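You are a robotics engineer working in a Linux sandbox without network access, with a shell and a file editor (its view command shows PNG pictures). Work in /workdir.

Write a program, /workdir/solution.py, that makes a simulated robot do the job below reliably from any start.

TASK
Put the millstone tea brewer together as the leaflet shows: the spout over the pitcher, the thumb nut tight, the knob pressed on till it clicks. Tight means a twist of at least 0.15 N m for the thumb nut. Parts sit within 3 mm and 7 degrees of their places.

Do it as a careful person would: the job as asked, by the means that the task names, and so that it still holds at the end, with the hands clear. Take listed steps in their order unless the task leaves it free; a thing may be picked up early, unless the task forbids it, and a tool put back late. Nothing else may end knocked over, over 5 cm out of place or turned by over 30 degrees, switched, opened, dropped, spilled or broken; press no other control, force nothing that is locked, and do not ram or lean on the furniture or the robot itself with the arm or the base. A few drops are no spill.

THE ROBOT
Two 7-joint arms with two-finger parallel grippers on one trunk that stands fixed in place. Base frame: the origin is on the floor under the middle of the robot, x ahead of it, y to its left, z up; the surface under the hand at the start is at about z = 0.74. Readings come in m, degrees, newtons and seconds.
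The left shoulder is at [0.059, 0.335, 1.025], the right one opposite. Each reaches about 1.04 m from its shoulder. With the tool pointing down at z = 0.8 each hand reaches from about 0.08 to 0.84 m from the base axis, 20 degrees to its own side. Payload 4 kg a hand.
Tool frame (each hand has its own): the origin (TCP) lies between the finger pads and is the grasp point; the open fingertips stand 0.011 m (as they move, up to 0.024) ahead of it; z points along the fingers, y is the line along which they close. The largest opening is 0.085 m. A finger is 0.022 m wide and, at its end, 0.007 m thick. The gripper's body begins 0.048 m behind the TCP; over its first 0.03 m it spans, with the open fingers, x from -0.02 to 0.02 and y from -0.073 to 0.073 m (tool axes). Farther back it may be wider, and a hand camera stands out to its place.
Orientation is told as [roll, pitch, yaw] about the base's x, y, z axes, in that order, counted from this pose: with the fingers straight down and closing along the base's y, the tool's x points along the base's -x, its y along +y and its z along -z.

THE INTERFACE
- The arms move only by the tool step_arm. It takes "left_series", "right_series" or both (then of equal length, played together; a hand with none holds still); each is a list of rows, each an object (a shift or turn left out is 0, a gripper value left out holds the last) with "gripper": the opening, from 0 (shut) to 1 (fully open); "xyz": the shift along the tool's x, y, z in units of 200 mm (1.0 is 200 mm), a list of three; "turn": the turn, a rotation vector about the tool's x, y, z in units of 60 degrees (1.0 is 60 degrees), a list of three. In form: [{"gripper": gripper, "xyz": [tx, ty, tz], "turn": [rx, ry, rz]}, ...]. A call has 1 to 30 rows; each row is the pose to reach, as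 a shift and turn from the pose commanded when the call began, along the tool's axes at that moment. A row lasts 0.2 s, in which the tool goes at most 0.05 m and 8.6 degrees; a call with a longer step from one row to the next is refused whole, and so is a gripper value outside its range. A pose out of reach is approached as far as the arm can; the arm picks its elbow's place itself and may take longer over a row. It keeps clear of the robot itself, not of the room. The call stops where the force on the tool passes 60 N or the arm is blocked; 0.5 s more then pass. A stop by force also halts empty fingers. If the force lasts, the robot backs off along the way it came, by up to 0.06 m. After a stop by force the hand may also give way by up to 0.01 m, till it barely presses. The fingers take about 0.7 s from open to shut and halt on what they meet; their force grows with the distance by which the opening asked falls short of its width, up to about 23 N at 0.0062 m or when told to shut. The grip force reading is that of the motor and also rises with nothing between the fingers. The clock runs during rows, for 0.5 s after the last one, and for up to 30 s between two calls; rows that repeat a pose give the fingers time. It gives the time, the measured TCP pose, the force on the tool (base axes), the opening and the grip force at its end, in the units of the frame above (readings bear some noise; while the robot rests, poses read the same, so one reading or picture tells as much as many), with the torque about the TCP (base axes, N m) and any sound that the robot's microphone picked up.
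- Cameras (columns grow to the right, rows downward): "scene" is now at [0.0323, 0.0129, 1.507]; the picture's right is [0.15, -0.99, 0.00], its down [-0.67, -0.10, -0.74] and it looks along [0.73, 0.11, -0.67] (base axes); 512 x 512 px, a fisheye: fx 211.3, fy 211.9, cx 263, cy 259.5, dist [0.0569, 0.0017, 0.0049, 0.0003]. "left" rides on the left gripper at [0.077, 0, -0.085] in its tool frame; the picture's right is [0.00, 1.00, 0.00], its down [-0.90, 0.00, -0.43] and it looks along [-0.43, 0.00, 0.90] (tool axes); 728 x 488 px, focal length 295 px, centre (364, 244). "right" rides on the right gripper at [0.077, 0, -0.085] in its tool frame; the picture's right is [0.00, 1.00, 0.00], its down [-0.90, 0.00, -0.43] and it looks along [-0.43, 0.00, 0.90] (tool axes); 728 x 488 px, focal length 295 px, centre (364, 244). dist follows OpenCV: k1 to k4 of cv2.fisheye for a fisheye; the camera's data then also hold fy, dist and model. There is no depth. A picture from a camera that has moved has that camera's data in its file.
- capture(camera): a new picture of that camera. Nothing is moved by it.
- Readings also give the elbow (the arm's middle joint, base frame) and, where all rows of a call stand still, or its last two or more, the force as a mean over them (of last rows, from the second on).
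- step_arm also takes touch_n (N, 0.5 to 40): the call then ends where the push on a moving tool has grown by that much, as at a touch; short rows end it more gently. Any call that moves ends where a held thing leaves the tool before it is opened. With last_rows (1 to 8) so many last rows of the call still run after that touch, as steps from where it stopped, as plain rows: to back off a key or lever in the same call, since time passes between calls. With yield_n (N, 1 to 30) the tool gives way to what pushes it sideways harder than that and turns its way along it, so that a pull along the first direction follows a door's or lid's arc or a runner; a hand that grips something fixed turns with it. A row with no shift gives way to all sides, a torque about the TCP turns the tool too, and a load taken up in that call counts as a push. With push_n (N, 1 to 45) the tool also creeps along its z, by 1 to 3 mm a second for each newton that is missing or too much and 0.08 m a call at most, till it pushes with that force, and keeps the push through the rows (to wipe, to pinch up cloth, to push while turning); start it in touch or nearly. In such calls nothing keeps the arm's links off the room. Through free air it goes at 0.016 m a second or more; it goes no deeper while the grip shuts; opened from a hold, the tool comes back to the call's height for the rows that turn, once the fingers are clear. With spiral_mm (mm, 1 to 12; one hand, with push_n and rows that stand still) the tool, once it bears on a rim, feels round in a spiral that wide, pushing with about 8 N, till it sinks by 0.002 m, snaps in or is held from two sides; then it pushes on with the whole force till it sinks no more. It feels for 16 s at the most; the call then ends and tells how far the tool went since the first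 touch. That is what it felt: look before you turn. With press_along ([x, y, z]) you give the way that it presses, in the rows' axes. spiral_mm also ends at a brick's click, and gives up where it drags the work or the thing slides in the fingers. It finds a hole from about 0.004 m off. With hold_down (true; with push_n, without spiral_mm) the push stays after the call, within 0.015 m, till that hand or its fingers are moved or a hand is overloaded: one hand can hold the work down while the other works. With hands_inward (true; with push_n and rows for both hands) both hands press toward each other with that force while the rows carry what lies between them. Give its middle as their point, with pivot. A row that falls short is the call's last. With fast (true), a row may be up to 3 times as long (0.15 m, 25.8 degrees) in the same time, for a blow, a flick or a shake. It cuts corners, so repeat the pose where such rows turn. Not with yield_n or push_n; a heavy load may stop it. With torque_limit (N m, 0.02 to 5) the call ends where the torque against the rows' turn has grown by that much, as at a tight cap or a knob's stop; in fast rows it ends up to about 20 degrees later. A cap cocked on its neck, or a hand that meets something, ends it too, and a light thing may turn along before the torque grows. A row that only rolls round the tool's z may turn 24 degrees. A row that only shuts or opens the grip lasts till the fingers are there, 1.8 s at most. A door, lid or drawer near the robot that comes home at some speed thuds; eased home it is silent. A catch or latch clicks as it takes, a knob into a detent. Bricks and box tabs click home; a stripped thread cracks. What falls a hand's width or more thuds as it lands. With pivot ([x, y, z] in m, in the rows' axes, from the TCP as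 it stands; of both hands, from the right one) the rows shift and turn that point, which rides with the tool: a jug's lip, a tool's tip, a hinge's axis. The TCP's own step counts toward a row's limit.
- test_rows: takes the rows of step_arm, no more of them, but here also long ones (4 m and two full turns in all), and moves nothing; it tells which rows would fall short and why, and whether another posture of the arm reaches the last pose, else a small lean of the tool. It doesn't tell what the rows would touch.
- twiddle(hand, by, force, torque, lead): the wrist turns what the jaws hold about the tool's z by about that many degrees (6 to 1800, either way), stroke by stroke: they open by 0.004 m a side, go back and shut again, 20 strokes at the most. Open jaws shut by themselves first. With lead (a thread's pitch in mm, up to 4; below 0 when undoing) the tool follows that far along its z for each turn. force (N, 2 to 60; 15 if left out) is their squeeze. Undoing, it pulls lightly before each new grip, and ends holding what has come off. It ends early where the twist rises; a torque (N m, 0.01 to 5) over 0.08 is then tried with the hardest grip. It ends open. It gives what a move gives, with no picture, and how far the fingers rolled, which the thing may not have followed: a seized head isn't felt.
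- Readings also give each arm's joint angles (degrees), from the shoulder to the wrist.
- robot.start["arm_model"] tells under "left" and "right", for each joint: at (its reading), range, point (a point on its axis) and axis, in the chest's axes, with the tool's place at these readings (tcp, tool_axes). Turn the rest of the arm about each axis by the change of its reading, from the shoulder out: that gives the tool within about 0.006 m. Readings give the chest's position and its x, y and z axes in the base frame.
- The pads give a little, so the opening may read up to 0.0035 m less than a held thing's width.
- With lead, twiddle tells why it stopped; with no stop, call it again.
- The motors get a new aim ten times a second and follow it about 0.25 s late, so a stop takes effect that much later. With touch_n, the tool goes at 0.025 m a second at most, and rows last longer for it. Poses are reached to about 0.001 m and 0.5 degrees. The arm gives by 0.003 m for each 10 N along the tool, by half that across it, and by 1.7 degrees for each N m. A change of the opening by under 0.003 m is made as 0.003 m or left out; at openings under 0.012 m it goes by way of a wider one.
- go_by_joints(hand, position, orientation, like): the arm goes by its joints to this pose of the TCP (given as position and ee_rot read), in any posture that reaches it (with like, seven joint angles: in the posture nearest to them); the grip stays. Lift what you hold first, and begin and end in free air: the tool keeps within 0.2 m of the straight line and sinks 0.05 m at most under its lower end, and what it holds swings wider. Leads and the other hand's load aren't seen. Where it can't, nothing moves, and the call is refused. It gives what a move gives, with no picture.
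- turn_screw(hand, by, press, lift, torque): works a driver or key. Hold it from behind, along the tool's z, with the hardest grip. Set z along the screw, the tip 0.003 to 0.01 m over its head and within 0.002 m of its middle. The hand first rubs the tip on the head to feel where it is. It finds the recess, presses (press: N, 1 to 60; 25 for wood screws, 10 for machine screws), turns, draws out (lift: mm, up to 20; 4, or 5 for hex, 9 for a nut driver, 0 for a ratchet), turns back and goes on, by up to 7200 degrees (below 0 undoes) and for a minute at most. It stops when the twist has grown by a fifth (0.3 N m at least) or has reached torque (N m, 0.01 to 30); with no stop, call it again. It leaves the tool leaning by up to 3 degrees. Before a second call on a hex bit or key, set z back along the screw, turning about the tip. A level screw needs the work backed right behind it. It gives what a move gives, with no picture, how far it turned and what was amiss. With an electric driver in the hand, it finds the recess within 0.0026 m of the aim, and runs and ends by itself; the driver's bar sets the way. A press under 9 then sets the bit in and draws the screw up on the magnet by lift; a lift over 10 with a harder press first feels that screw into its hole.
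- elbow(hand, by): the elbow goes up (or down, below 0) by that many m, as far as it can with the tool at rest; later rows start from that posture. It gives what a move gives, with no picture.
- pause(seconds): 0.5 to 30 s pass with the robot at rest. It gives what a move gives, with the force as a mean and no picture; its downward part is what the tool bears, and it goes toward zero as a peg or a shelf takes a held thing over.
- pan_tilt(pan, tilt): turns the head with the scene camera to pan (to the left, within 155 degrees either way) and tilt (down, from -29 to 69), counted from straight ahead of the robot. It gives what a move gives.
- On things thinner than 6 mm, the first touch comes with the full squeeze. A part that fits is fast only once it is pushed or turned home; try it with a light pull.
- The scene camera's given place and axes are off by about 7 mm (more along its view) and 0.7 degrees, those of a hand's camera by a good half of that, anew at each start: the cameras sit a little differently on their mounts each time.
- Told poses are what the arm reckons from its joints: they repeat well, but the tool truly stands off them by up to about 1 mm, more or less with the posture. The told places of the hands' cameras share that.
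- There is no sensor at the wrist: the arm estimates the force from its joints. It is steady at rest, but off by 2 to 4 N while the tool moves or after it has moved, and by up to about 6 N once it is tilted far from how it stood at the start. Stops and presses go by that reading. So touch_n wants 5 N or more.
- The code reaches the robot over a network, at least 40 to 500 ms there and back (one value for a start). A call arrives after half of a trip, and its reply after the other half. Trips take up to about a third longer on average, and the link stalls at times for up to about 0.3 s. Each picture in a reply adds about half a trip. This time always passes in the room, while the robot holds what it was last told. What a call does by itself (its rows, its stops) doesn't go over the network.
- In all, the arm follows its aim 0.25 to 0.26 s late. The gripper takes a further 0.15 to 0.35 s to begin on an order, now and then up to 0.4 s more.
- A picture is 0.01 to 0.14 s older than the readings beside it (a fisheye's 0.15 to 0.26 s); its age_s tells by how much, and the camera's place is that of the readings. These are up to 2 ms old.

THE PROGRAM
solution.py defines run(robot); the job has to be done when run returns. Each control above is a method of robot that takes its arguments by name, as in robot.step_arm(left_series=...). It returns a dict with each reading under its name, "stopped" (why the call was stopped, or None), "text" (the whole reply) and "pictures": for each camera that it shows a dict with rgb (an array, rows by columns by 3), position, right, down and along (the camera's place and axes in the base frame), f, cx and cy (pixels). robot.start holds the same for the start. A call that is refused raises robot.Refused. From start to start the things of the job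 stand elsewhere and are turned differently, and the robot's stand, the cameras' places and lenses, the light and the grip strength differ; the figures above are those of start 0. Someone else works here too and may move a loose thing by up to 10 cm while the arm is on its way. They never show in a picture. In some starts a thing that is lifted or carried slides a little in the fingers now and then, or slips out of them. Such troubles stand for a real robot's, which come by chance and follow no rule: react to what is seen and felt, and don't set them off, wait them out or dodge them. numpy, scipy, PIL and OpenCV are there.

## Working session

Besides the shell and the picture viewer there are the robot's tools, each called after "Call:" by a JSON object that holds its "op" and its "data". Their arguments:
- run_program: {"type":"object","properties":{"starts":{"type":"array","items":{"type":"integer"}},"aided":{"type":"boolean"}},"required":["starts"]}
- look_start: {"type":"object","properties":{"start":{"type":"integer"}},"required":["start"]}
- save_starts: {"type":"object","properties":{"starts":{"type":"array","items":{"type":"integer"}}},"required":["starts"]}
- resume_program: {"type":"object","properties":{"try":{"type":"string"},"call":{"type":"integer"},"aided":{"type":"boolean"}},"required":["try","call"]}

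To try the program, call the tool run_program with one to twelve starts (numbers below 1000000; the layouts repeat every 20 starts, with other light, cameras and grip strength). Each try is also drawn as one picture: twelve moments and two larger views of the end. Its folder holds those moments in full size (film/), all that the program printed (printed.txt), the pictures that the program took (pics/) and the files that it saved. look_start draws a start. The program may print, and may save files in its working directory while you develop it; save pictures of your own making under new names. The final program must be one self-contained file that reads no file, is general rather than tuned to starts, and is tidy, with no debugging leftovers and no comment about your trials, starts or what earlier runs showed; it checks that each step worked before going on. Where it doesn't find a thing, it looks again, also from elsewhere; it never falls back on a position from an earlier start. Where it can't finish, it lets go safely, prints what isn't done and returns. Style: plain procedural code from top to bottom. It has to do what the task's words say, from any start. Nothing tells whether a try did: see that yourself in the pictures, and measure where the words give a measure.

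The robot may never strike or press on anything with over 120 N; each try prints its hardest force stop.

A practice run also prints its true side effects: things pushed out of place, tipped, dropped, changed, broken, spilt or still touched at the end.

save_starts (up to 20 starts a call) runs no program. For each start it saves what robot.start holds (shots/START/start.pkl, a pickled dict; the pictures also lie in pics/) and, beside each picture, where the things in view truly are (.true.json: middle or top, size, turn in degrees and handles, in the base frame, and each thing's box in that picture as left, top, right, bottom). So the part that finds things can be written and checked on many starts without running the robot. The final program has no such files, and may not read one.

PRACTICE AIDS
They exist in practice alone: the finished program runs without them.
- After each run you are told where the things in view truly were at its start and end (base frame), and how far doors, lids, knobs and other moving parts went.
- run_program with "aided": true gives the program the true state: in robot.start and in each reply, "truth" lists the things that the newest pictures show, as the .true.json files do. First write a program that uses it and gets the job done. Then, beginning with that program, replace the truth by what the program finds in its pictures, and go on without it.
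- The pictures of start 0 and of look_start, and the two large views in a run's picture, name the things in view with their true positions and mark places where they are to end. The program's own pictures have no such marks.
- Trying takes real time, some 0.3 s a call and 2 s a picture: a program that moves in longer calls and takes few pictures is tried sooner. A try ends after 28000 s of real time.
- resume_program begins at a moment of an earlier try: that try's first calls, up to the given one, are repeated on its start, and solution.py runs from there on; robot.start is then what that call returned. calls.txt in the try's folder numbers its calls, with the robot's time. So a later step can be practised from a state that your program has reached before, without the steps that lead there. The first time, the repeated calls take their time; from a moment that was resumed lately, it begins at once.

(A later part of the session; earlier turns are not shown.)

```bash
cd /workdir && ls . src dev runs && wc -l src/* dev/*.py && cat src/10_shapes.py
```

```text
.:
dev
pics
runs
shots
solution.py
src
start0

dev:
ba.py
ba2.py
dims.py
ed.py
h.py
hooks.py
lib0.py
m17.pkl
rect.py
t1.py
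t2.py
t3.py
t4.py
tab.py
tab.txt

runs:
002_start1
003_start17
004_start17
005_start17
006_start17
007_start17
008_start17
009_start17
010_start17

src:
10_shapes.py
20_vision.py
30_find.py
40_motion.py
50_survey.py
  223 src/10_shapes.py
  224 src/20_vision.py
  185 src/30_find.py
  182 src/40_motion.py
   52 src/50_survey.py
   35 dev/ba.py
   46 dev/ba2.py
   41 dev/dims.py
   15 dev/ed.py
   46 dev/h.py
   40 dev/hooks.py
   41 dev/lib0.py
   39 dev/rect.py
   10 dev/t1.py
   18 dev/t2.py
   27 dev/t3.py
    7 dev/t4.py
   14 dev/tab.py
 1245 total
"""Puts the millstone tea brewer together, in the order of its leaflet.

Every part is found by fitting its shape to the edges in the hand cameras' pictures.
Lengths are in mm, angles in degrees, poses are 4 x 4 matrices in the robot's base frame.
"""
import cv2
import numpy as np
from scipy.spatial.transform import Rotation

TABLE = 740.0
HANDS = ("left", "right")


# ---------------------------------------------------------------- poses

def pose(x=0.0, y=0.0, z=0.0, yaw=0.0, pitch=0.0, roll=0.0):
    m = np.eye(4)
    m[:3, :3] = Rotation.from_euler("xyz", [roll, pitch, yaw], degrees=True).as_matrix()
    m[:3, 3] = x, y, z
    return m


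def inverse(m):
    return np.linalg.inv(m)


def apply(m, points):
    return np.asarray(points, float) @ m[:3, :3].T + m[:3, 3]


def nudged(m, step):
    """The pose shifted by step[:3] and turned about its own origin by the rotation vector step[3:]."""
    out = m.copy()
    out[:3, :3] = Rotation.from_rotvec(step[3:], degrees=True).as_matrix() @ m[:3, :3]
    out[:3, 3] += step[:3]
    return out


def offset(a, b):
    """The step that nudges pose a onto pose b."""
    turn = Rotation.from_matrix(b[:3, :3] @ a[:3, :3].T).as_rotvec(degrees=True)
    return np.r_[b[:3, 3] - a[:3, 3], turn]


def raised(m, by):
    return pose(z=by) @ m


def at_height(m, z):
    return raised(m, z - m[2, 3])


def yaw_of(m):
    return np.degrees(np.arctan2(-m[0, 1], m[1, 1]))


def tilt_of(m):
    return np.degrees(np.arccos(np.clip(m[2, 2], -1, 1)))


def apart(a, b):
    return np.linalg.norm(a[:2, 3] - b[:2, 3])


def wrap(angle, period=360.0):
    return (angle + period / 2) % period - period / 2


def unit(v):
    return v / np.maximum(np.linalg.norm(v, axis=-1, keepdims=True), 1e-9)


# ---------------------------------------------------------------- the parts' shapes

# A shape stands on z = 0. It is a profile (r, z) turned about z, plus boxes (x0, x1, y0, y1, z0, z1),
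# less pockets (boxes) and bores (x, r, z0, z1). "period" is the turn after which it looks the same.
SOCKET_X, PITCHER_X, CUP_X, LUG_X = -64.0, 16.0, 80.0, 44.0
SHAPES = {
    "base": dict(colour="dark", period=360, boxes=[(-109.8, 109.8, -49.8, 49.8, 1.7, 18)],
                 pockets=[(SOCKET_X - 13, SOCKET_X + 13, -13, 13, 9, 18)],
                 bores=[(PITCHER_X, 26, 14, 18), (CUP_X, 18.5, 14, 18)]),
    "holder": dict(colour="brass", period=180, boxes=[(-62, 62, -20, 20, 0, 18)]),
    "pillar": dict(colour="wood", period=90,
                   profile=[(0, 7.5), (20.9, 7.5), (20.9, 14), (17, 22), (18.7, 41), (17.1, 62), (20.4, 67.6),
                            (20.5, 73.8), (2.6, 73.8), (2.6, 94.5), (1.8, 96), (0, 96)],
                   boxes=[(-12, 12, -12, 12, 0, 8), (-7.6, 7.6, -7.6, 7.6, 73, 78)]),
    "pitcher": dict(colour="dark", period=360, lip=3.7,
                    profile=[(0, 0), (22, 0), (24, 2), (25.2, 9), (25.4, 20), (24.4, 35), (23.9, 42), (24.7, 48),
                             (22, 48), (22, 4), (0, 4)]),
    "cup": dict(colour="white", period=0,
                profile=[(0, 0), (12.5, 0), (13, 2), (17, 4), (20.7, 9), (22, 15), (22, 21), (24, 26.3),
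                         (22.8, 28), (20.5, 27), (19, 20), (18, 11), (11, 5), (0, 5)]),
    "bed": dict(colour="grey", period=360,
                profile=[(0, 0), (44.5, 0.6), (45.5, 4), (45.4, 20), (41.9, 19.6), (41.5, 6), (0, 6)],
                boxes=[(43, 69.8, -9, 9, 0, 5), (43, 67.5, -9, 9, 4, 12.5)],
                pockets=[(-8.3, 8.3, -8.3, 8.3, 0, 6), (40, 70, -6, 6, 5, 20)]),
    "washer": dict(colour="white", period=0, profile=[(3.4, 0), (14.4, 0), (14.5, 4.3), (3.4, 5.1)]),
    "nut": dict(colour="brass", period=0, profile=[(3.2, 0), (12.8, 0), (12.9, 12.8), (3.2, 13)]),
    "bowl": dict(colour="grey", period=360,
                 profile=[(0, 22), (16, 22), (16, 0), (30, 0.4), (29.8, 61.6), (25.3, 62), (24, 60.3), (24, 27),
                          (0, 27)],
                 boxes=[(27, 53, -8, 8, 39, 53.2)], bores=[(LUG_X, 4, 39, 53.2)]),
    "basket": dict(colour="grey", period=0,
                   profile=[(0, 0), (23, 0), (23, 28.3), (28.3, 28.3), (28.1, 37.1), (21, 37), (21, 2), (0, 2)]),
    "lid": dict(colour="grey", period=0,
                profile=[(0, 0), (19.5, 0), (19.5, 7.5), (29, 7.5), (29, 15.2), (3, 16.5), (2.9, 24), (0, 24)]),
    "handle": dict(colour="wood", period=0,
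                   profile=[(0, 0), (3.2, 0.4), (3.3, 13.7), (6.7, 13.7), (6.7, 17), (5.9, 20.5), (7.4, 43), (7, 50),
                            (4.2, 53.3), (0, 53.3)]),
    "knob": dict(colour="wood", period=0,
                 profile=[(0, 9), (3.3, 9), (3.3, 0), (7.7, 0), (7.7, 6), (10, 11), (9.9, 16), (6.9, 20), (0, 20)]),
}
RASTER = 8


def in_box(points, box):
    return np.all((points >= box[0::2]) & (points <= box[1::2]), axis=-1)


def in_solid(shape, points):
    solid = np.zeros(points.shape[:-1], bool)
    x, y, z = np.moveaxis(points, -1, 0)
    if "section" in shape:
        rows, cols = shape["section"].shape
        row = np.clip(np.floor(z * RASTER).astype(int) + 1, 0, rows - 1)
        solid = shape["section"][row, np.minimum((np.hypot(x, y) * RASTER).astype(int), cols - 1)]
    for box in shape.get("boxes", ()):
        solid |= in_box(points, box)
    for box in shape.get("pockets", ()):
        solid &= ~in_box(points, box)
    for centre, radius, low, high in shape.get("bores", ()):
        solid &= ~((np.hypot(x - centre, y) < radius) & (z >= low) & (z <= high))
    return solid


def circle(radius, z, x=0.0):
    """Points and tangents round a level circle."""
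    a = np.linspace(0, 2 * np.pi, 4 * int(max(5, radius)), endpoint=False)
    return np.c_[x + radius * np.cos(a), radius * np.sin(a), z + 0 * a, -np.sin(a), np.cos(a), 0 * a]


def corners(box):
    return np.array([(x, y, z) for x in box[0:2] for y in box[2:4] for z in box[4:6]], float)


def line(a, b):
    """Points and tangents along a straight edge, short of its ends."""
    length = np.linalg.norm(b - a)
    count = int(np.clip(length, 1, 50))
    points = a + np.linspace(0, 1, count + 2)[1:-1, None] * (b - a)
    return np.c_[points, np.tile((b - a) / length, (count, 1))]


def box_edges(box):
    c = corners(box)
    return [line(c[i], c[i | bit]) for i in range(8) for bit in (1, 2, 4) if not i & bit]


def flank(profile):
    """Samples (r, z, normal r, normal z) of a turned surface, with a fan of normals at each soft bend."""
    samples, previous = [], None
    for a, b in zip(profile[:-1], profile[1:]):
        facing = np.arctan2(a[0] - b[0], b[1] - a[1])
        if previous is not None and 0 < facing - previous < 0.6:
            samples += [(*a, np.cos(t), np.sin(t)) for t in np.arange(previous, facing, 1.0 / max(a[0], 5))]
        count = int(np.ceil(np.linalg.norm(b - a) / 1.5))
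        samples += [(*(a + (b - a) * (k + 0.5) / count), np.cos(facing), np.sin(facing)) for k in range(count)]
        previous = facing
    return np.array(samples)


def prepare_shape(shape):
    """Adds the section, the flank, the sharp convex edges and the bounds to a shape."""
    edges = [e for box in shape.get("boxes", []) + shape.get("pockets", []) for e in box_edges(box)]
    edges += [circle(r, z, x) for x, r, *heights in shape.get("bores", ()) for z in heights]
    if "profile" in shape:
        profile = np.array(shape["profile"], float)
        section = np.zeros((profile.max(0)[::-1] * RASTER + 4).astype(int), np.uint8)
        cv2.fillPoly(section, [np.round(profile * RASTER + [0, 1]).astype(np.int32)], 1)
        shape.update(section=section > 0, flank=flank(profile))
        edges += [circle(r, z) for r, z in profile if r > 0]
    points, tangents = np.hsplit(np.vstack(edges), 2)
    u = unit(np.cross(tangents, [0.31, 0.47, 0.83]))
    a = np.linspace(0, 2 * np.pi, 48, endpoint=False)[:, None, None]
    around = np.cos(a) * u + np.sin(a) * np.cross(tangents, u)
    filled = in_solid(shape, points + 0.9 * around)
    sharp = (filled.mean(0) > 0.1) & (filled.mean(0) < 0.44)
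    outward = -unit((around * filled[..., None]).sum(0))
    if "lip" in shape:
        points, ahead = (drawn_out(p, shape["lip"]) for p in (points, points + 0.1 * tangents))
        tangents = unit(ahead - points)
    shape.update(points=points[sharp], tangents=tangents[sharp], outward=outward[sharp], hull=points,
                 bounds=np.c_[points.min(0), points.max(0)].ravel(),
                 height=points[:, 2].max(), radius=np.hypot(points[:, 0], points[:, 1]).max())


def drawn_out(points, lip):
    """The points with the top rim drawn out to a pouring lip on the +x side."""
    bulge = lip * np.clip(1 - np.abs(np.arctan2(points[:, 1], points[:, 0])) / 0.5, 0, 1) ** 1.5
    bulge *= points[:, 2] > points[:, 2].max() - 1
    return points + bulge[:, None] * unit(points * [1, 1, 0])


# ---------------------------------------------------------------- the gripper's shape

def reach_of_tips(width):
    """How far the fingertips stand ahead of the TCP at this opening."""
    return np.sqrt(57.15 ** 2 - (width / 2 - 4.9) ** 2) - 32.7


def finger_boxes(width):
    """Boxes round the pads, their carriers and the links, in the tool frame."""
    tip, y = reach_of_tips(width), width / 2
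    one = [(-11.5, 11.5, y, y + 8, tip - 38, tip),
           (-9, 9, y + 7, y + 15, tip - 38, tip - 1),
           (-15, 15, y + 3, y + 30, tip - 58, tip - 31),
           (-20, 20, min(y, 12), max(y + 32, 62), -85, tip - 44)]
    return one + [(x0, x1, -y1, -y0, z0, z1) for x0, x1, y0, y1, z0, z1 in one]


PALM_BOXES = [(-38, 38, -45, 45, -150, -62), (-20, 20, -30, 30, -80, -48)]
WRIST_BOXES = [(30, 98, -24, 24, -118, -76), (-58, -30, -18, 18, -105, -65), (-48, 85, -50, 50, -165, -122),
               (-50, 50, -50, 50, -330, -150)]
```

```bash
cd /workdir && cat src/20_vision.py src/30_find.py
```

```text
# ---------------------------------------------------------------- pictures

# What the program knows: the robot, its last readings, each camera's correction,
# where the things are, and which parts have been put in place.
WORLD = {}


def edge_field(image):
    """Each pixel's gradient as a complex number, squared so that both sides of an edge count alike."""
    gx, gy = (cv2.Sobel(image, cv2.CV_32F, dx, 1 - dx, scale=0.125) for dx in (1, 0))
    return ((gx + 1j * gy) ** 2).sum(2)


def make_view(picture, hand, tool, width):
    """A picture with its brightness and colour channels, its field of edge directions and its geometry."""
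    rgb = np.asarray(picture["rgb"], np.float32)
    r, g, b = cv2.split(rgb)
    grey = cv2.GaussianBlur((r + 2 * g + b) / 4, (0, 0), 0.7)
    image = np.dstack([grey, cv2.GaussianBlur(np.dstack([r - g, (r + g) / 2 - b]) * 0.6, (0, 0), 1.0)])
    field = edge_field(image)
    power = np.abs(field)
    faint = np.maximum(2.5 * np.sqrt(np.median(power)), 0.8 + 0.012 * cv2.blur(grey, (7, 7)))
    told = np.eye(4)
    told[:3] = np.c_[picture["right"], picture["down"], picture["along"], 1000 * np.asarray(picture["position"])]
    told[:3, :3] = Rotation.from_matrix(told[:3, :3]).as_matrix()
    view = dict(rgb=rgb, image=image, field=(field / (power + faint ** 2)).astype(np.complex64), faint=faint,
                told=told, hand=hand, tool=tool, width=width, f=picture["f"], free=np.ones_like(grey),
                centre=np.array([picture["cx"], picture["cy"]]) - 0.5)
    for box in finger_boxes(width) + PALM_BOXES:
        pixels = project(view, apply(tool, corners(np.add(box, [-3, 3, -3, 3, 0, 3]))))
        cv2.fillConvexPoly(view["free"], cv2.convexHull(np.clip(pixels, -9999, 9999).astype(np.int32)), 0)
    low, high = np.percentile(grey[view["free"] > 0], [70, 92])
    view["white"] = rgb[(grey >= low) & (grey <= high)].mean(0)
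    return view


def camera_of(view):
    return view["told"] @ WORLD["mount"][view["hand"]]


def project(view, points):
    local = apply(inverse(camera_of(view)), points)
    return view["centre"] + view["f"] * local[..., :2] / np.maximum(local[..., 2:], 1.0)


def in_frame(view, pixels, margin=3):
    return np.all((pixels >= margin) & (pixels <= np.array(view["field"].shape[::-1]) - 1 - margin), axis=-1)


def sample(image, pixels):
    """The image's values at a two-dimensional array of pixel positions."""
    if np.iscomplexobj(image):
        return sample(image[..., None].view(np.float32), pixels).view(np.complex64)[..., 0]
    return cv2.remap(image, np.clip(pixels, -9, 9999).astype(np.float32), None, cv2.INTER_LINEAR)


def crossing(starts, end, box):
    """From where to where, as shares of the way, the lines from the starts to the end run through a box."""
    way = end - starts
    way[np.abs(way) < 1e-9] = 1e-9
    a, b = (np.array(box[0::2]) - starts) / way, (np.array(box[1::2]) - starts) / way
    return np.maximum(np.minimum(a, b).max(-1), 0), np.minimum(np.maximum(a, b).min(-1), 1)


def behind_hand(view, points):
    to_tool = inverse(view["tool"])
    starts, eye = apply(to_tool, points), apply(to_tool, camera_of(view)[:3, 3])
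    hidden = np.zeros(len(points), bool)
    for box in finger_boxes(view["width"]) + PALM_BOXES:
        enter, leave = crossing(starts, eye, np.add(box, [-1, 1, -1, 1, -1, 1]))
        hidden |= enter < leave
    return hidden


def behind_thing(view, points, name, where):
    shape, to_thing = SHAPES[name], inverse(where)
    starts, eye = apply(to_thing, points), apply(to_thing, camera_of(view)[:3, 3])
    enter, leave = crossing(starts, eye, shape["bounds"])
    hidden = enter < leave
    if hidden.any():
        shares = np.linspace(enter[hidden], leave[hidden], 40)[..., None]
        hidden[hidden] = in_solid(shape, starts[hidden] + shares * (eye - starts[hidden])).any(0)
    return hidden


def outline(view, name, where, others):
    """The points of a thing's edges and silhouette that the view shows, and their normals in the picture."""
    shape, camera = SHAPES[name], camera_of(view)
    eye = apply(inverse(where), camera[:3, 3])
    points, outward = shape["points"], shape["outward"]
    normals = np.cross(shape["tangents"], eye - points)
    if "flank" in shape:
        r, z, nr, nz = shape["flank"].T
        cosine = (nr * r - nz * (eye[2] - z)) / (nr * np.hypot(eye[0], eye[1]) + 1e-9)
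        r, z, nr, nz = np.tile(shape["flank"][np.abs(cosine) < 1].T, 2)
        half = np.arccos(cosine[np.abs(cosine) < 1])
        a = np.arctan2(eye[1], eye[0]) + np.r_[half, -half]
        facing = np.c_[nr * np.cos(a), nr * np.sin(a), nz]
        points = np.vstack([points, np.c_[r * np.cos(a), r * np.sin(a), z]])
        normals, outward = np.vstack([normals, facing]), np.vstack([outward, facing])
    normals = normals * np.sign((normals * outward).sum(1) + 1e-9)[:, None]
    points, lifted = apply(where, points), apply(where, points + 0.45 * outward)
    seen = in_frame(view, project(view, points)) & ~behind_hand(view, points)
    for other, place in {**others, name: where}.items():
        starts = lifted[seen] if other == name else points[seen] + [0, 0, 1]
        seen[seen] = ~behind_thing(view, starts, other, place)
    return points[seen], unit((normals[seen] @ where[:3, :3].T @ camera[:3, :3])[:, :2])


# ---------------------------------------------------------------- fitting shapes to pictures

def agreement(view, pixels, normals):
    """How well the picture's edges run along an outline, from -1 to 1 for each point."""
    return (sample(view["field"], pixels) * (normals[..., 0] - 1j * normals[..., 1]) ** 2).real


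def support(views, name, where, others):
    """The mean agreement along a thing's outline; 0 if too little of it is in view."""
    found = [np.zeros(10)]
    for view in views:
        points, normals = outline(view, name, where, others)
        if len(points):
            found.append(agreement(view, project(view, points)[None], normals)[0])
    return np.concatenate(found).mean()


def grid(a, b, reach, step):
    """Shifts along the directions a and b, within a circle."""
    u = np.arange(-int(reach / step), int(reach / step) + 1) * step
    return np.array([i * np.asarray(a) + j * np.asarray(b) for i in u for j in u if np.hypot(i, j) <= reach], float)


def level_grid(reach, step):
    return grid([1, 0, 0], [0, 1, 0], reach, step)


def search(views, name, guesses, shifts, others):
    """The best of the guessed poses, each tried with all the shifts, and its support."""
    best, best_score = guesses[0], -1.0
    for guess in guesses:
        total, count = np.zeros(len(shifts)), 10
        for view in views:
            points, normals = outline(view, name, guess, others)
            if len(points):
                total += agreement(view, project(view, points + shifts[:, None]), normals).sum(1)
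                count += len(points)
        if total.max() / count > best_score:
            best, best_score = pose(*shifts[total.argmax()]) @ guess, total.max() / count
    return best, best_score


def edge_offsets(view, pixels, normals, reach):
    """How far along each normal the nearest clear edge lies (pixels), and how much it counts."""
    steps = np.arange(-reach - 1, reach + 1.01, 0.5)
    across = pixels[:, None] + steps[:, None] * normals[:, None]
    along = (normals[:, ::-1] * [1, -1])[:, None]
    values = sum(sample(view["image"], across + k * along) for k in (-1, 0, 1)) / 3
    slope = np.linalg.norm(values[:, 2:] - values[:, :-2], axis=2)
    before, here, after, steps = slope[:, :-2], slope[:, 1:-1], slope[:, 2:], steps[2:-2]
    merit = np.sqrt(here) * ((here >= before) & (here > after)) * np.exp(-0.7 * (steps / reach) ** 2)
    pick = np.arange(len(pixels)), merit.argmax(1)
    before, here, after = before[pick], here[pick], after[pick]
    fine = np.clip(0.25 * (after - before) / np.maximum(2 * here - before - after, 1e-6), -0.25, 0.25)
    faint = sample(view["faint"], pixels[None])[0]
    return steps[pick[1]] + fine, (merit[pick] > 0) * here ** 2 / (here ** 2 + 4 * faint ** 2 + 1e-6)


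def edge_equations(view, points, normals, reach):
    """Weighted edge offsets, and how each changes as its point moves (per mm, base axes)."""
    pixels = project(view, points)
    miss, weight = edge_offsets(view, pixels, normals, reach)
    weight = np.sqrt(weight) / (1 + (miss / (0.5 * reach)) ** 2)
    rates = np.stack([((project(view, points + 0.1 * e) - pixels) * normals).sum(1) / 0.1 for e in np.eye(3)], 1)
    return miss * weight, rates * weight[:, None]


def with_turns(rates, arms):
    return np.c_[rates, np.radians(np.cross(arms, rates))]


def refine(views, name, guess, slack, others, prior=None, axes=np.eye(3), reaches=(3, 2, 1.5)):
    """Fits a pose to the edges. slack is how far it may well differ from the prior along and about the axes."""
    where, prior = guess, guess if prior is None else prior
    stiffness = np.kron(np.eye(2), axes.T) * (2.0 / np.array(slack, float))[:, None]
    for reach in reaches:
        outlines = [(view, *outline(view, name, where, others)) for view in views]
        first = inverse(where)
        for _ in range(3):
            rows, misses = [stiffness], [stiffness @ offset(where, prior)]
            for view, points, normals in outlines:
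                if len(points):
                    moved = apply(where @ first, points)
                    miss, rates = edge_equations(view, moved, normals, reach)
                    rows.append(with_turns(rates, moved - where[:3, 3]))
                    misses.append(miss)
            where = nudged(where, np.linalg.lstsq(np.vstack(rows), np.concatenate(misses), rcond=None)[0])
    return where


def calibrate(hand, views, things):
    """Corrects how a hand's camera sits, so that the things stand at one place each in all its views."""
    names = list(things)
    size = 6 + 3 * len(names)
    stiffness = np.diag([0.5, 0.5, 0.5, 4, 4, 4] + [0.3] * (size - 6))
    for reach in (9, 6, 4, 3, 2, 1.5, 1.5):
        mount = WORLD["mount"][hand]
        rows, misses = [stiffness], [stiffness[:, :6] @ offset(mount, np.eye(4))]
        for view in views:
            for k, name in enumerate(names):
                points, normals = outline(view, name, things[name], things)
                if len(points) and (name == "base" or reach <= 2):
                    miss, rates = edge_equations(view, points, normals, reach)
                    row = np.zeros((len(points), size))
                    axes = view["told"][:3, :3]
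                    row[:, :6] = -with_turns(rates @ axes, (points - camera_of(view)[:3, 3]) @ axes)
                    row[:, 6 + 3 * k:9 + 3 * k] = with_turns(rates, points - things[name][:3, 3])[:, [0, 1, 5]]
                    rows.append(row)
                    misses.append(miss)
        step = np.linalg.lstsq(np.vstack(rows), np.concatenate(misses), rcond=None)[0]
        WORLD["mount"][hand] = nudged(mount, step[:6])
        for name, (x, y, turn) in zip(names, step[6:].reshape(-1, 3)):
            things[name] = nudged(things[name], [x, y, 0, 0, 0, turn])


# ---------------------------------------------------------------- finding things

STANDING = (5, 5, 0.2, 0.05, 0.05, 10)
WORK_AREA = (150, 850, -450, 600)
LEAFLET_LEAN, LEAFLET_RULES, LEAFLET_LENGTH = 17.3, (13, 100, 187, 275), 306

# The level circles (radius, height) by which each part is first picked out.
RINGS = {
    "pillar": [(20.5, 72), (20.9, 11)], "pitcher": [(24.7, 48), (25, 6)], "cup": [(23.5, 27)],
    "bed": [(45.4, 20), (41.9, 20)], "washer": [(14.5, 3), (3.4, 5)], "nut": [(12.9, 11), (3.2, 13)],
    "bowl": [(29.8, 62), (24.7, 61)], "basket": [(28.2, 36), (21, 37)], "lid": [(29, 14)],
    "handle": [(7.2, 47), (6.7, 15)], "knob": [(10, 13)],
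}


def plan_points(area, z, step):
    x, y = np.meshgrid(np.arange(area[0], area[1], step), np.arange(area[2], area[3], step))
    return np.dstack([x, y, np.full(x.shape, z)])


def plan_edges(views, points):
    """The mean edge field of the views, redrawn from above on a level grid of points."""
    total, count = 0, 0.5
    for view in views:
        pixels = project(view, points)
        free = cv2.erode(sample(view["free"], pixels), np.ones((5, 5)))
        field = edge_field(cv2.GaussianBlur(sample(view["image"], pixels), (0, 0), 0.7))
        total = total + free * field / (np.abs(field) + 2 * sample(view["faint"], pixels) ** 2 + 1e-6)
        count = count + free
    return (total / count).astype(np.complex64)


def match_edges(field, edges, step):
    """How well level edges (points and tangents) agree with the field, for each place of their origin."""
    half = int(np.abs(edges[:, :2]).max() / step) + 2
    kernel = np.zeros((2 * half + 1, 2 * half + 1), np.complex64)
    col, row = np.round(edges[:, :2] / step).astype(int).T + half
    np.add.at(kernel, (row, col), -(edges[:, 3] + 1j * edges[:, 4]) ** 2 / len(edges))
    return sum(cv2.filter2D(part(field).copy(), -1, part(kernel).copy(), borderType=cv2.BORDER_CONSTANT)
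               for part in (np.real, np.imag))


def peaks(score, count):
    rows, cols = np.nonzero(score >= cv2.dilate(score, np.ones((11, 11))))
    order = np.argsort(-score[rows, cols])[:count]
    return list(zip(rows[order], cols[order]))


def ramp(value, none, full):
    return np.clip((value - none) / (full - none), 0, 1)


def likeness(view, pixels, colour):
    """How well the pixels fit a kind of colour, from 0 to 1, judged against the table's white."""
    r, g, b = np.moveaxis(np.log((sample(view["rgb"], pixels) + 6) / (view["white"] + 6)), -1, 0)
    tint = np.maximum(np.maximum(r, g), b) - np.minimum(np.minimum(r, g), b)
    if colour == "wood":
        return ramp(r - g, 0.1, 0.22) * ramp((r - g) - (g - b), -0.15, 0)
    if colour == "brass":
        return ramp(g - b, 0.15, 0.3) * ramp((g - b) - (r - g), -0.05, 0.08) * ramp(r - g, -0.05, 0.03)
    if colour == "vivid":
        return ramp(tint, 0.25, 0.45)
    shade = {"dark": ramp(g, -0.3, -0.55), "grey": ramp(g, -1.5, -1.0), "white": ramp(g, -0.7, -0.35)}[colour]
    return ramp(tint, 0.45, 0.28) * shade


def plan_colour(views, points, colour):
    """The share of the views in which each point has that kind of colour."""
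    total, count = 0, 0.1
    for view in views:
        pixels = project(view, points)
        free = sample(view["free"], pixels)
        total, count = total + free * likeness(view, pixels, colour), count + free
    return (total / count).astype(np.float32)


def colour_fit(views, name, where):
    hull = SHAPES[name]["hull"][::7]
    points = apply(where, hull + 0.25 * (hull.mean(0) - hull))
    return plan_colour(views, points[None], SHAPES[name]["colour"]).mean()


def belief(views, name, where, others):
    """How sure it is that the thing stands there: about 0.7 where it does, under 0.3 where it doesn't."""
    return support(views, name, where, others) * ramp(colour_fit(views, name, where), 0.05, 0.5)


def turns_of(name, where, step):
    return [where @ pose(yaw=a) for a in np.arange(0, max(SHAPES[name]["period"], 1), step)]


def find_slab(views, name, area):
    """The best pose for the base or the holder, and the belief in it."""
    x0, x1, y0, y1, _, top = SHAPES[name]["boxes"][0]
    points = plan_points(area, TABLE + top, 3.0)
    field = plan_edges(views, points)
    tint = cv2.blur(plan_colour(views, points, SHAPES[name]["colour"]), (9, 9))
    rim = np.array([(x0, y0, 0), (x1, y0, 0), (x1, y1, 0), (x0, y1, 0)], float)
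    yaws, scores = np.arange(0, 180, 3.0), []
    for yaw in yaws:
        c = apply(pose(yaw=yaw), rim)
        scores.append(tint * match_edges(field, np.vstack([line(c[k - 1], c[k]) for k in range(4)]), 3.0))
    found = []
    for cell in peaks(np.max(scores, 0), 3):
        for flip in range(0, SHAPES[name]["period"], 180):
            guess = pose(*points[cell][:2], TABLE, yaws[np.argmax([s[cell] for s in scores])] + flip)
            fits = [refine([view], name, guess, STANDING, {}, reaches=(7, 4, 2)) for view in views]
            found.append((guess, np.mean(sorted(belief([v], name, f, {}) for v, f in zip(views, fits))[-2:])))
    return max(found, key=lambda item: item[1])


def find_leaflet(views, base):
    """The leaflet's plane, from its ruled lines: a pose at its foot with x pointing into it and z up its face."""
    fields = [cv2.GaussianBlur(v["field"][..., None].view(np.float32) * v["free"][..., None], (0, 0), 1.5)
              for v in views]
    rules = np.array([(0, y, z) for z in LEAFLET_RULES for y in np.linspace(-160, 160, 24)])
    best, best_score = None, -1.0
    for yaw in np.arange(-80, 80.1, 1.0):
        facing = pose(*base[:3, 3], yaw)
        planes = [facing @ pose(x=x, pitch=LEAFLET_LEAN) for x in np.arange(70, 300, 3.0)]
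        points, total, count = np.array([apply(plane, rules) for plane in planes]), 0, 40
        for view, field in zip(views, fields):
            pixels = project(view, points)
            along = unit(project(view, points + facing[:3, 1]) - pixels) @ [1, -1j]
            paper = likeness(view, project(view, points - 6 * planes[0][:3, 2]), "white")
            total = total - (paper * (sample(field, pixels) @ [1, 1j] * along ** 2).real).sum(1)
            count = count + sample(view["free"], pixels).sum(1)
        if (total / count).max() > best_score:
            best, best_score = planes[(total / count).argmax()], (total / count).max()
    return best, best_score


def resting_heights(name, x, y):
    """The heights at which a loose part may rest there."""
    things, heights = WORLD["things"], [TABLE]
    u, v, _ = apply(inverse(things["base"]), [x, y, TABLE])
    if abs(u) < 110 and abs(v) < 50:
        sunk = any(np.hypot(u - centre, v) < r + 2 - SHAPES[name]["radius"] for centre, r, *_ in SHAPES["base"]["bores"])
        heights = [TABLE + (14 if sunk else 18)]
    if "holder" in things and in_box(apply(inverse(things["holder"]), [x, y, TABLE + 1]), SHAPES["holder"]["bounds"]):
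        heights = [TABLE + 18, TABLE + 26]
    return heights


def candidates(views, name, area, others):
    """Places in the area where the part may stand upright, each with the belief in it."""
    found = []
    for level in (0, 16, 26) if SHAPES[name]["radius"] < 15 else (0, 17):
        score = 0
        for radius, z in RINGS[name]:
            points = plan_points(area, TABLE + level + z, 2.0)
            tint = cv2.blur(plan_colour(views, points, SHAPES[name]["colour"]), (7, 7))
            score = score + match_edges(plan_edges(views, points), circle(radius, 0), 2.0) * tint
        cells = [c for c in peaks(score, 30)
                 if any(abs(z - TABLE - level) < 4 for z in resting_heights(name, *points[c][:2]))]
        for cell in cells[:5]:
            z = min(resting_heights(name, *points[cell][:2]), key=lambda h: abs(h - TABLE - level))
            found.append((score[cell], pose(*points[cell][:2], z)))
    found.sort(key=lambda item: -item[0])
    fits = []
    for score, guess in found[:5]:
        if score > 0.5 * found[0][0]:
            where = refine(views, name, guess, STANDING, others, reaches=(3,))
            where, _ = search(views, name, turns_of(name, where, 8), np.zeros((1, 3)), {})
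            where = refine(views, name, where, STANDING, others, reaches=(2.5, 1.5))
            fits.append((where, belief(views, name, where, others)))
    return fits


def overlaps(name, where, things):
    return any(apart(where, place) < RINGS[name][0][0] + RINGS[other][0][0] - 4
               for other, place in things.items() if other != name and other in RINGS)


def find_parts(views, names, area):
    """Enters those of the named parts that the views show, the surest first."""
    things = WORLD["things"]
    for name in names:
        things.pop(name, None)
    found = [(sure, name, where) for name in names for where, sure in candidates(views, name, area, things)]
    for sure, name, where in sorted(found, key=lambda item: -item[0]):
        if sure > 0.4 and name not in things and not overlaps(name, where, things):
            things[name] = where
```

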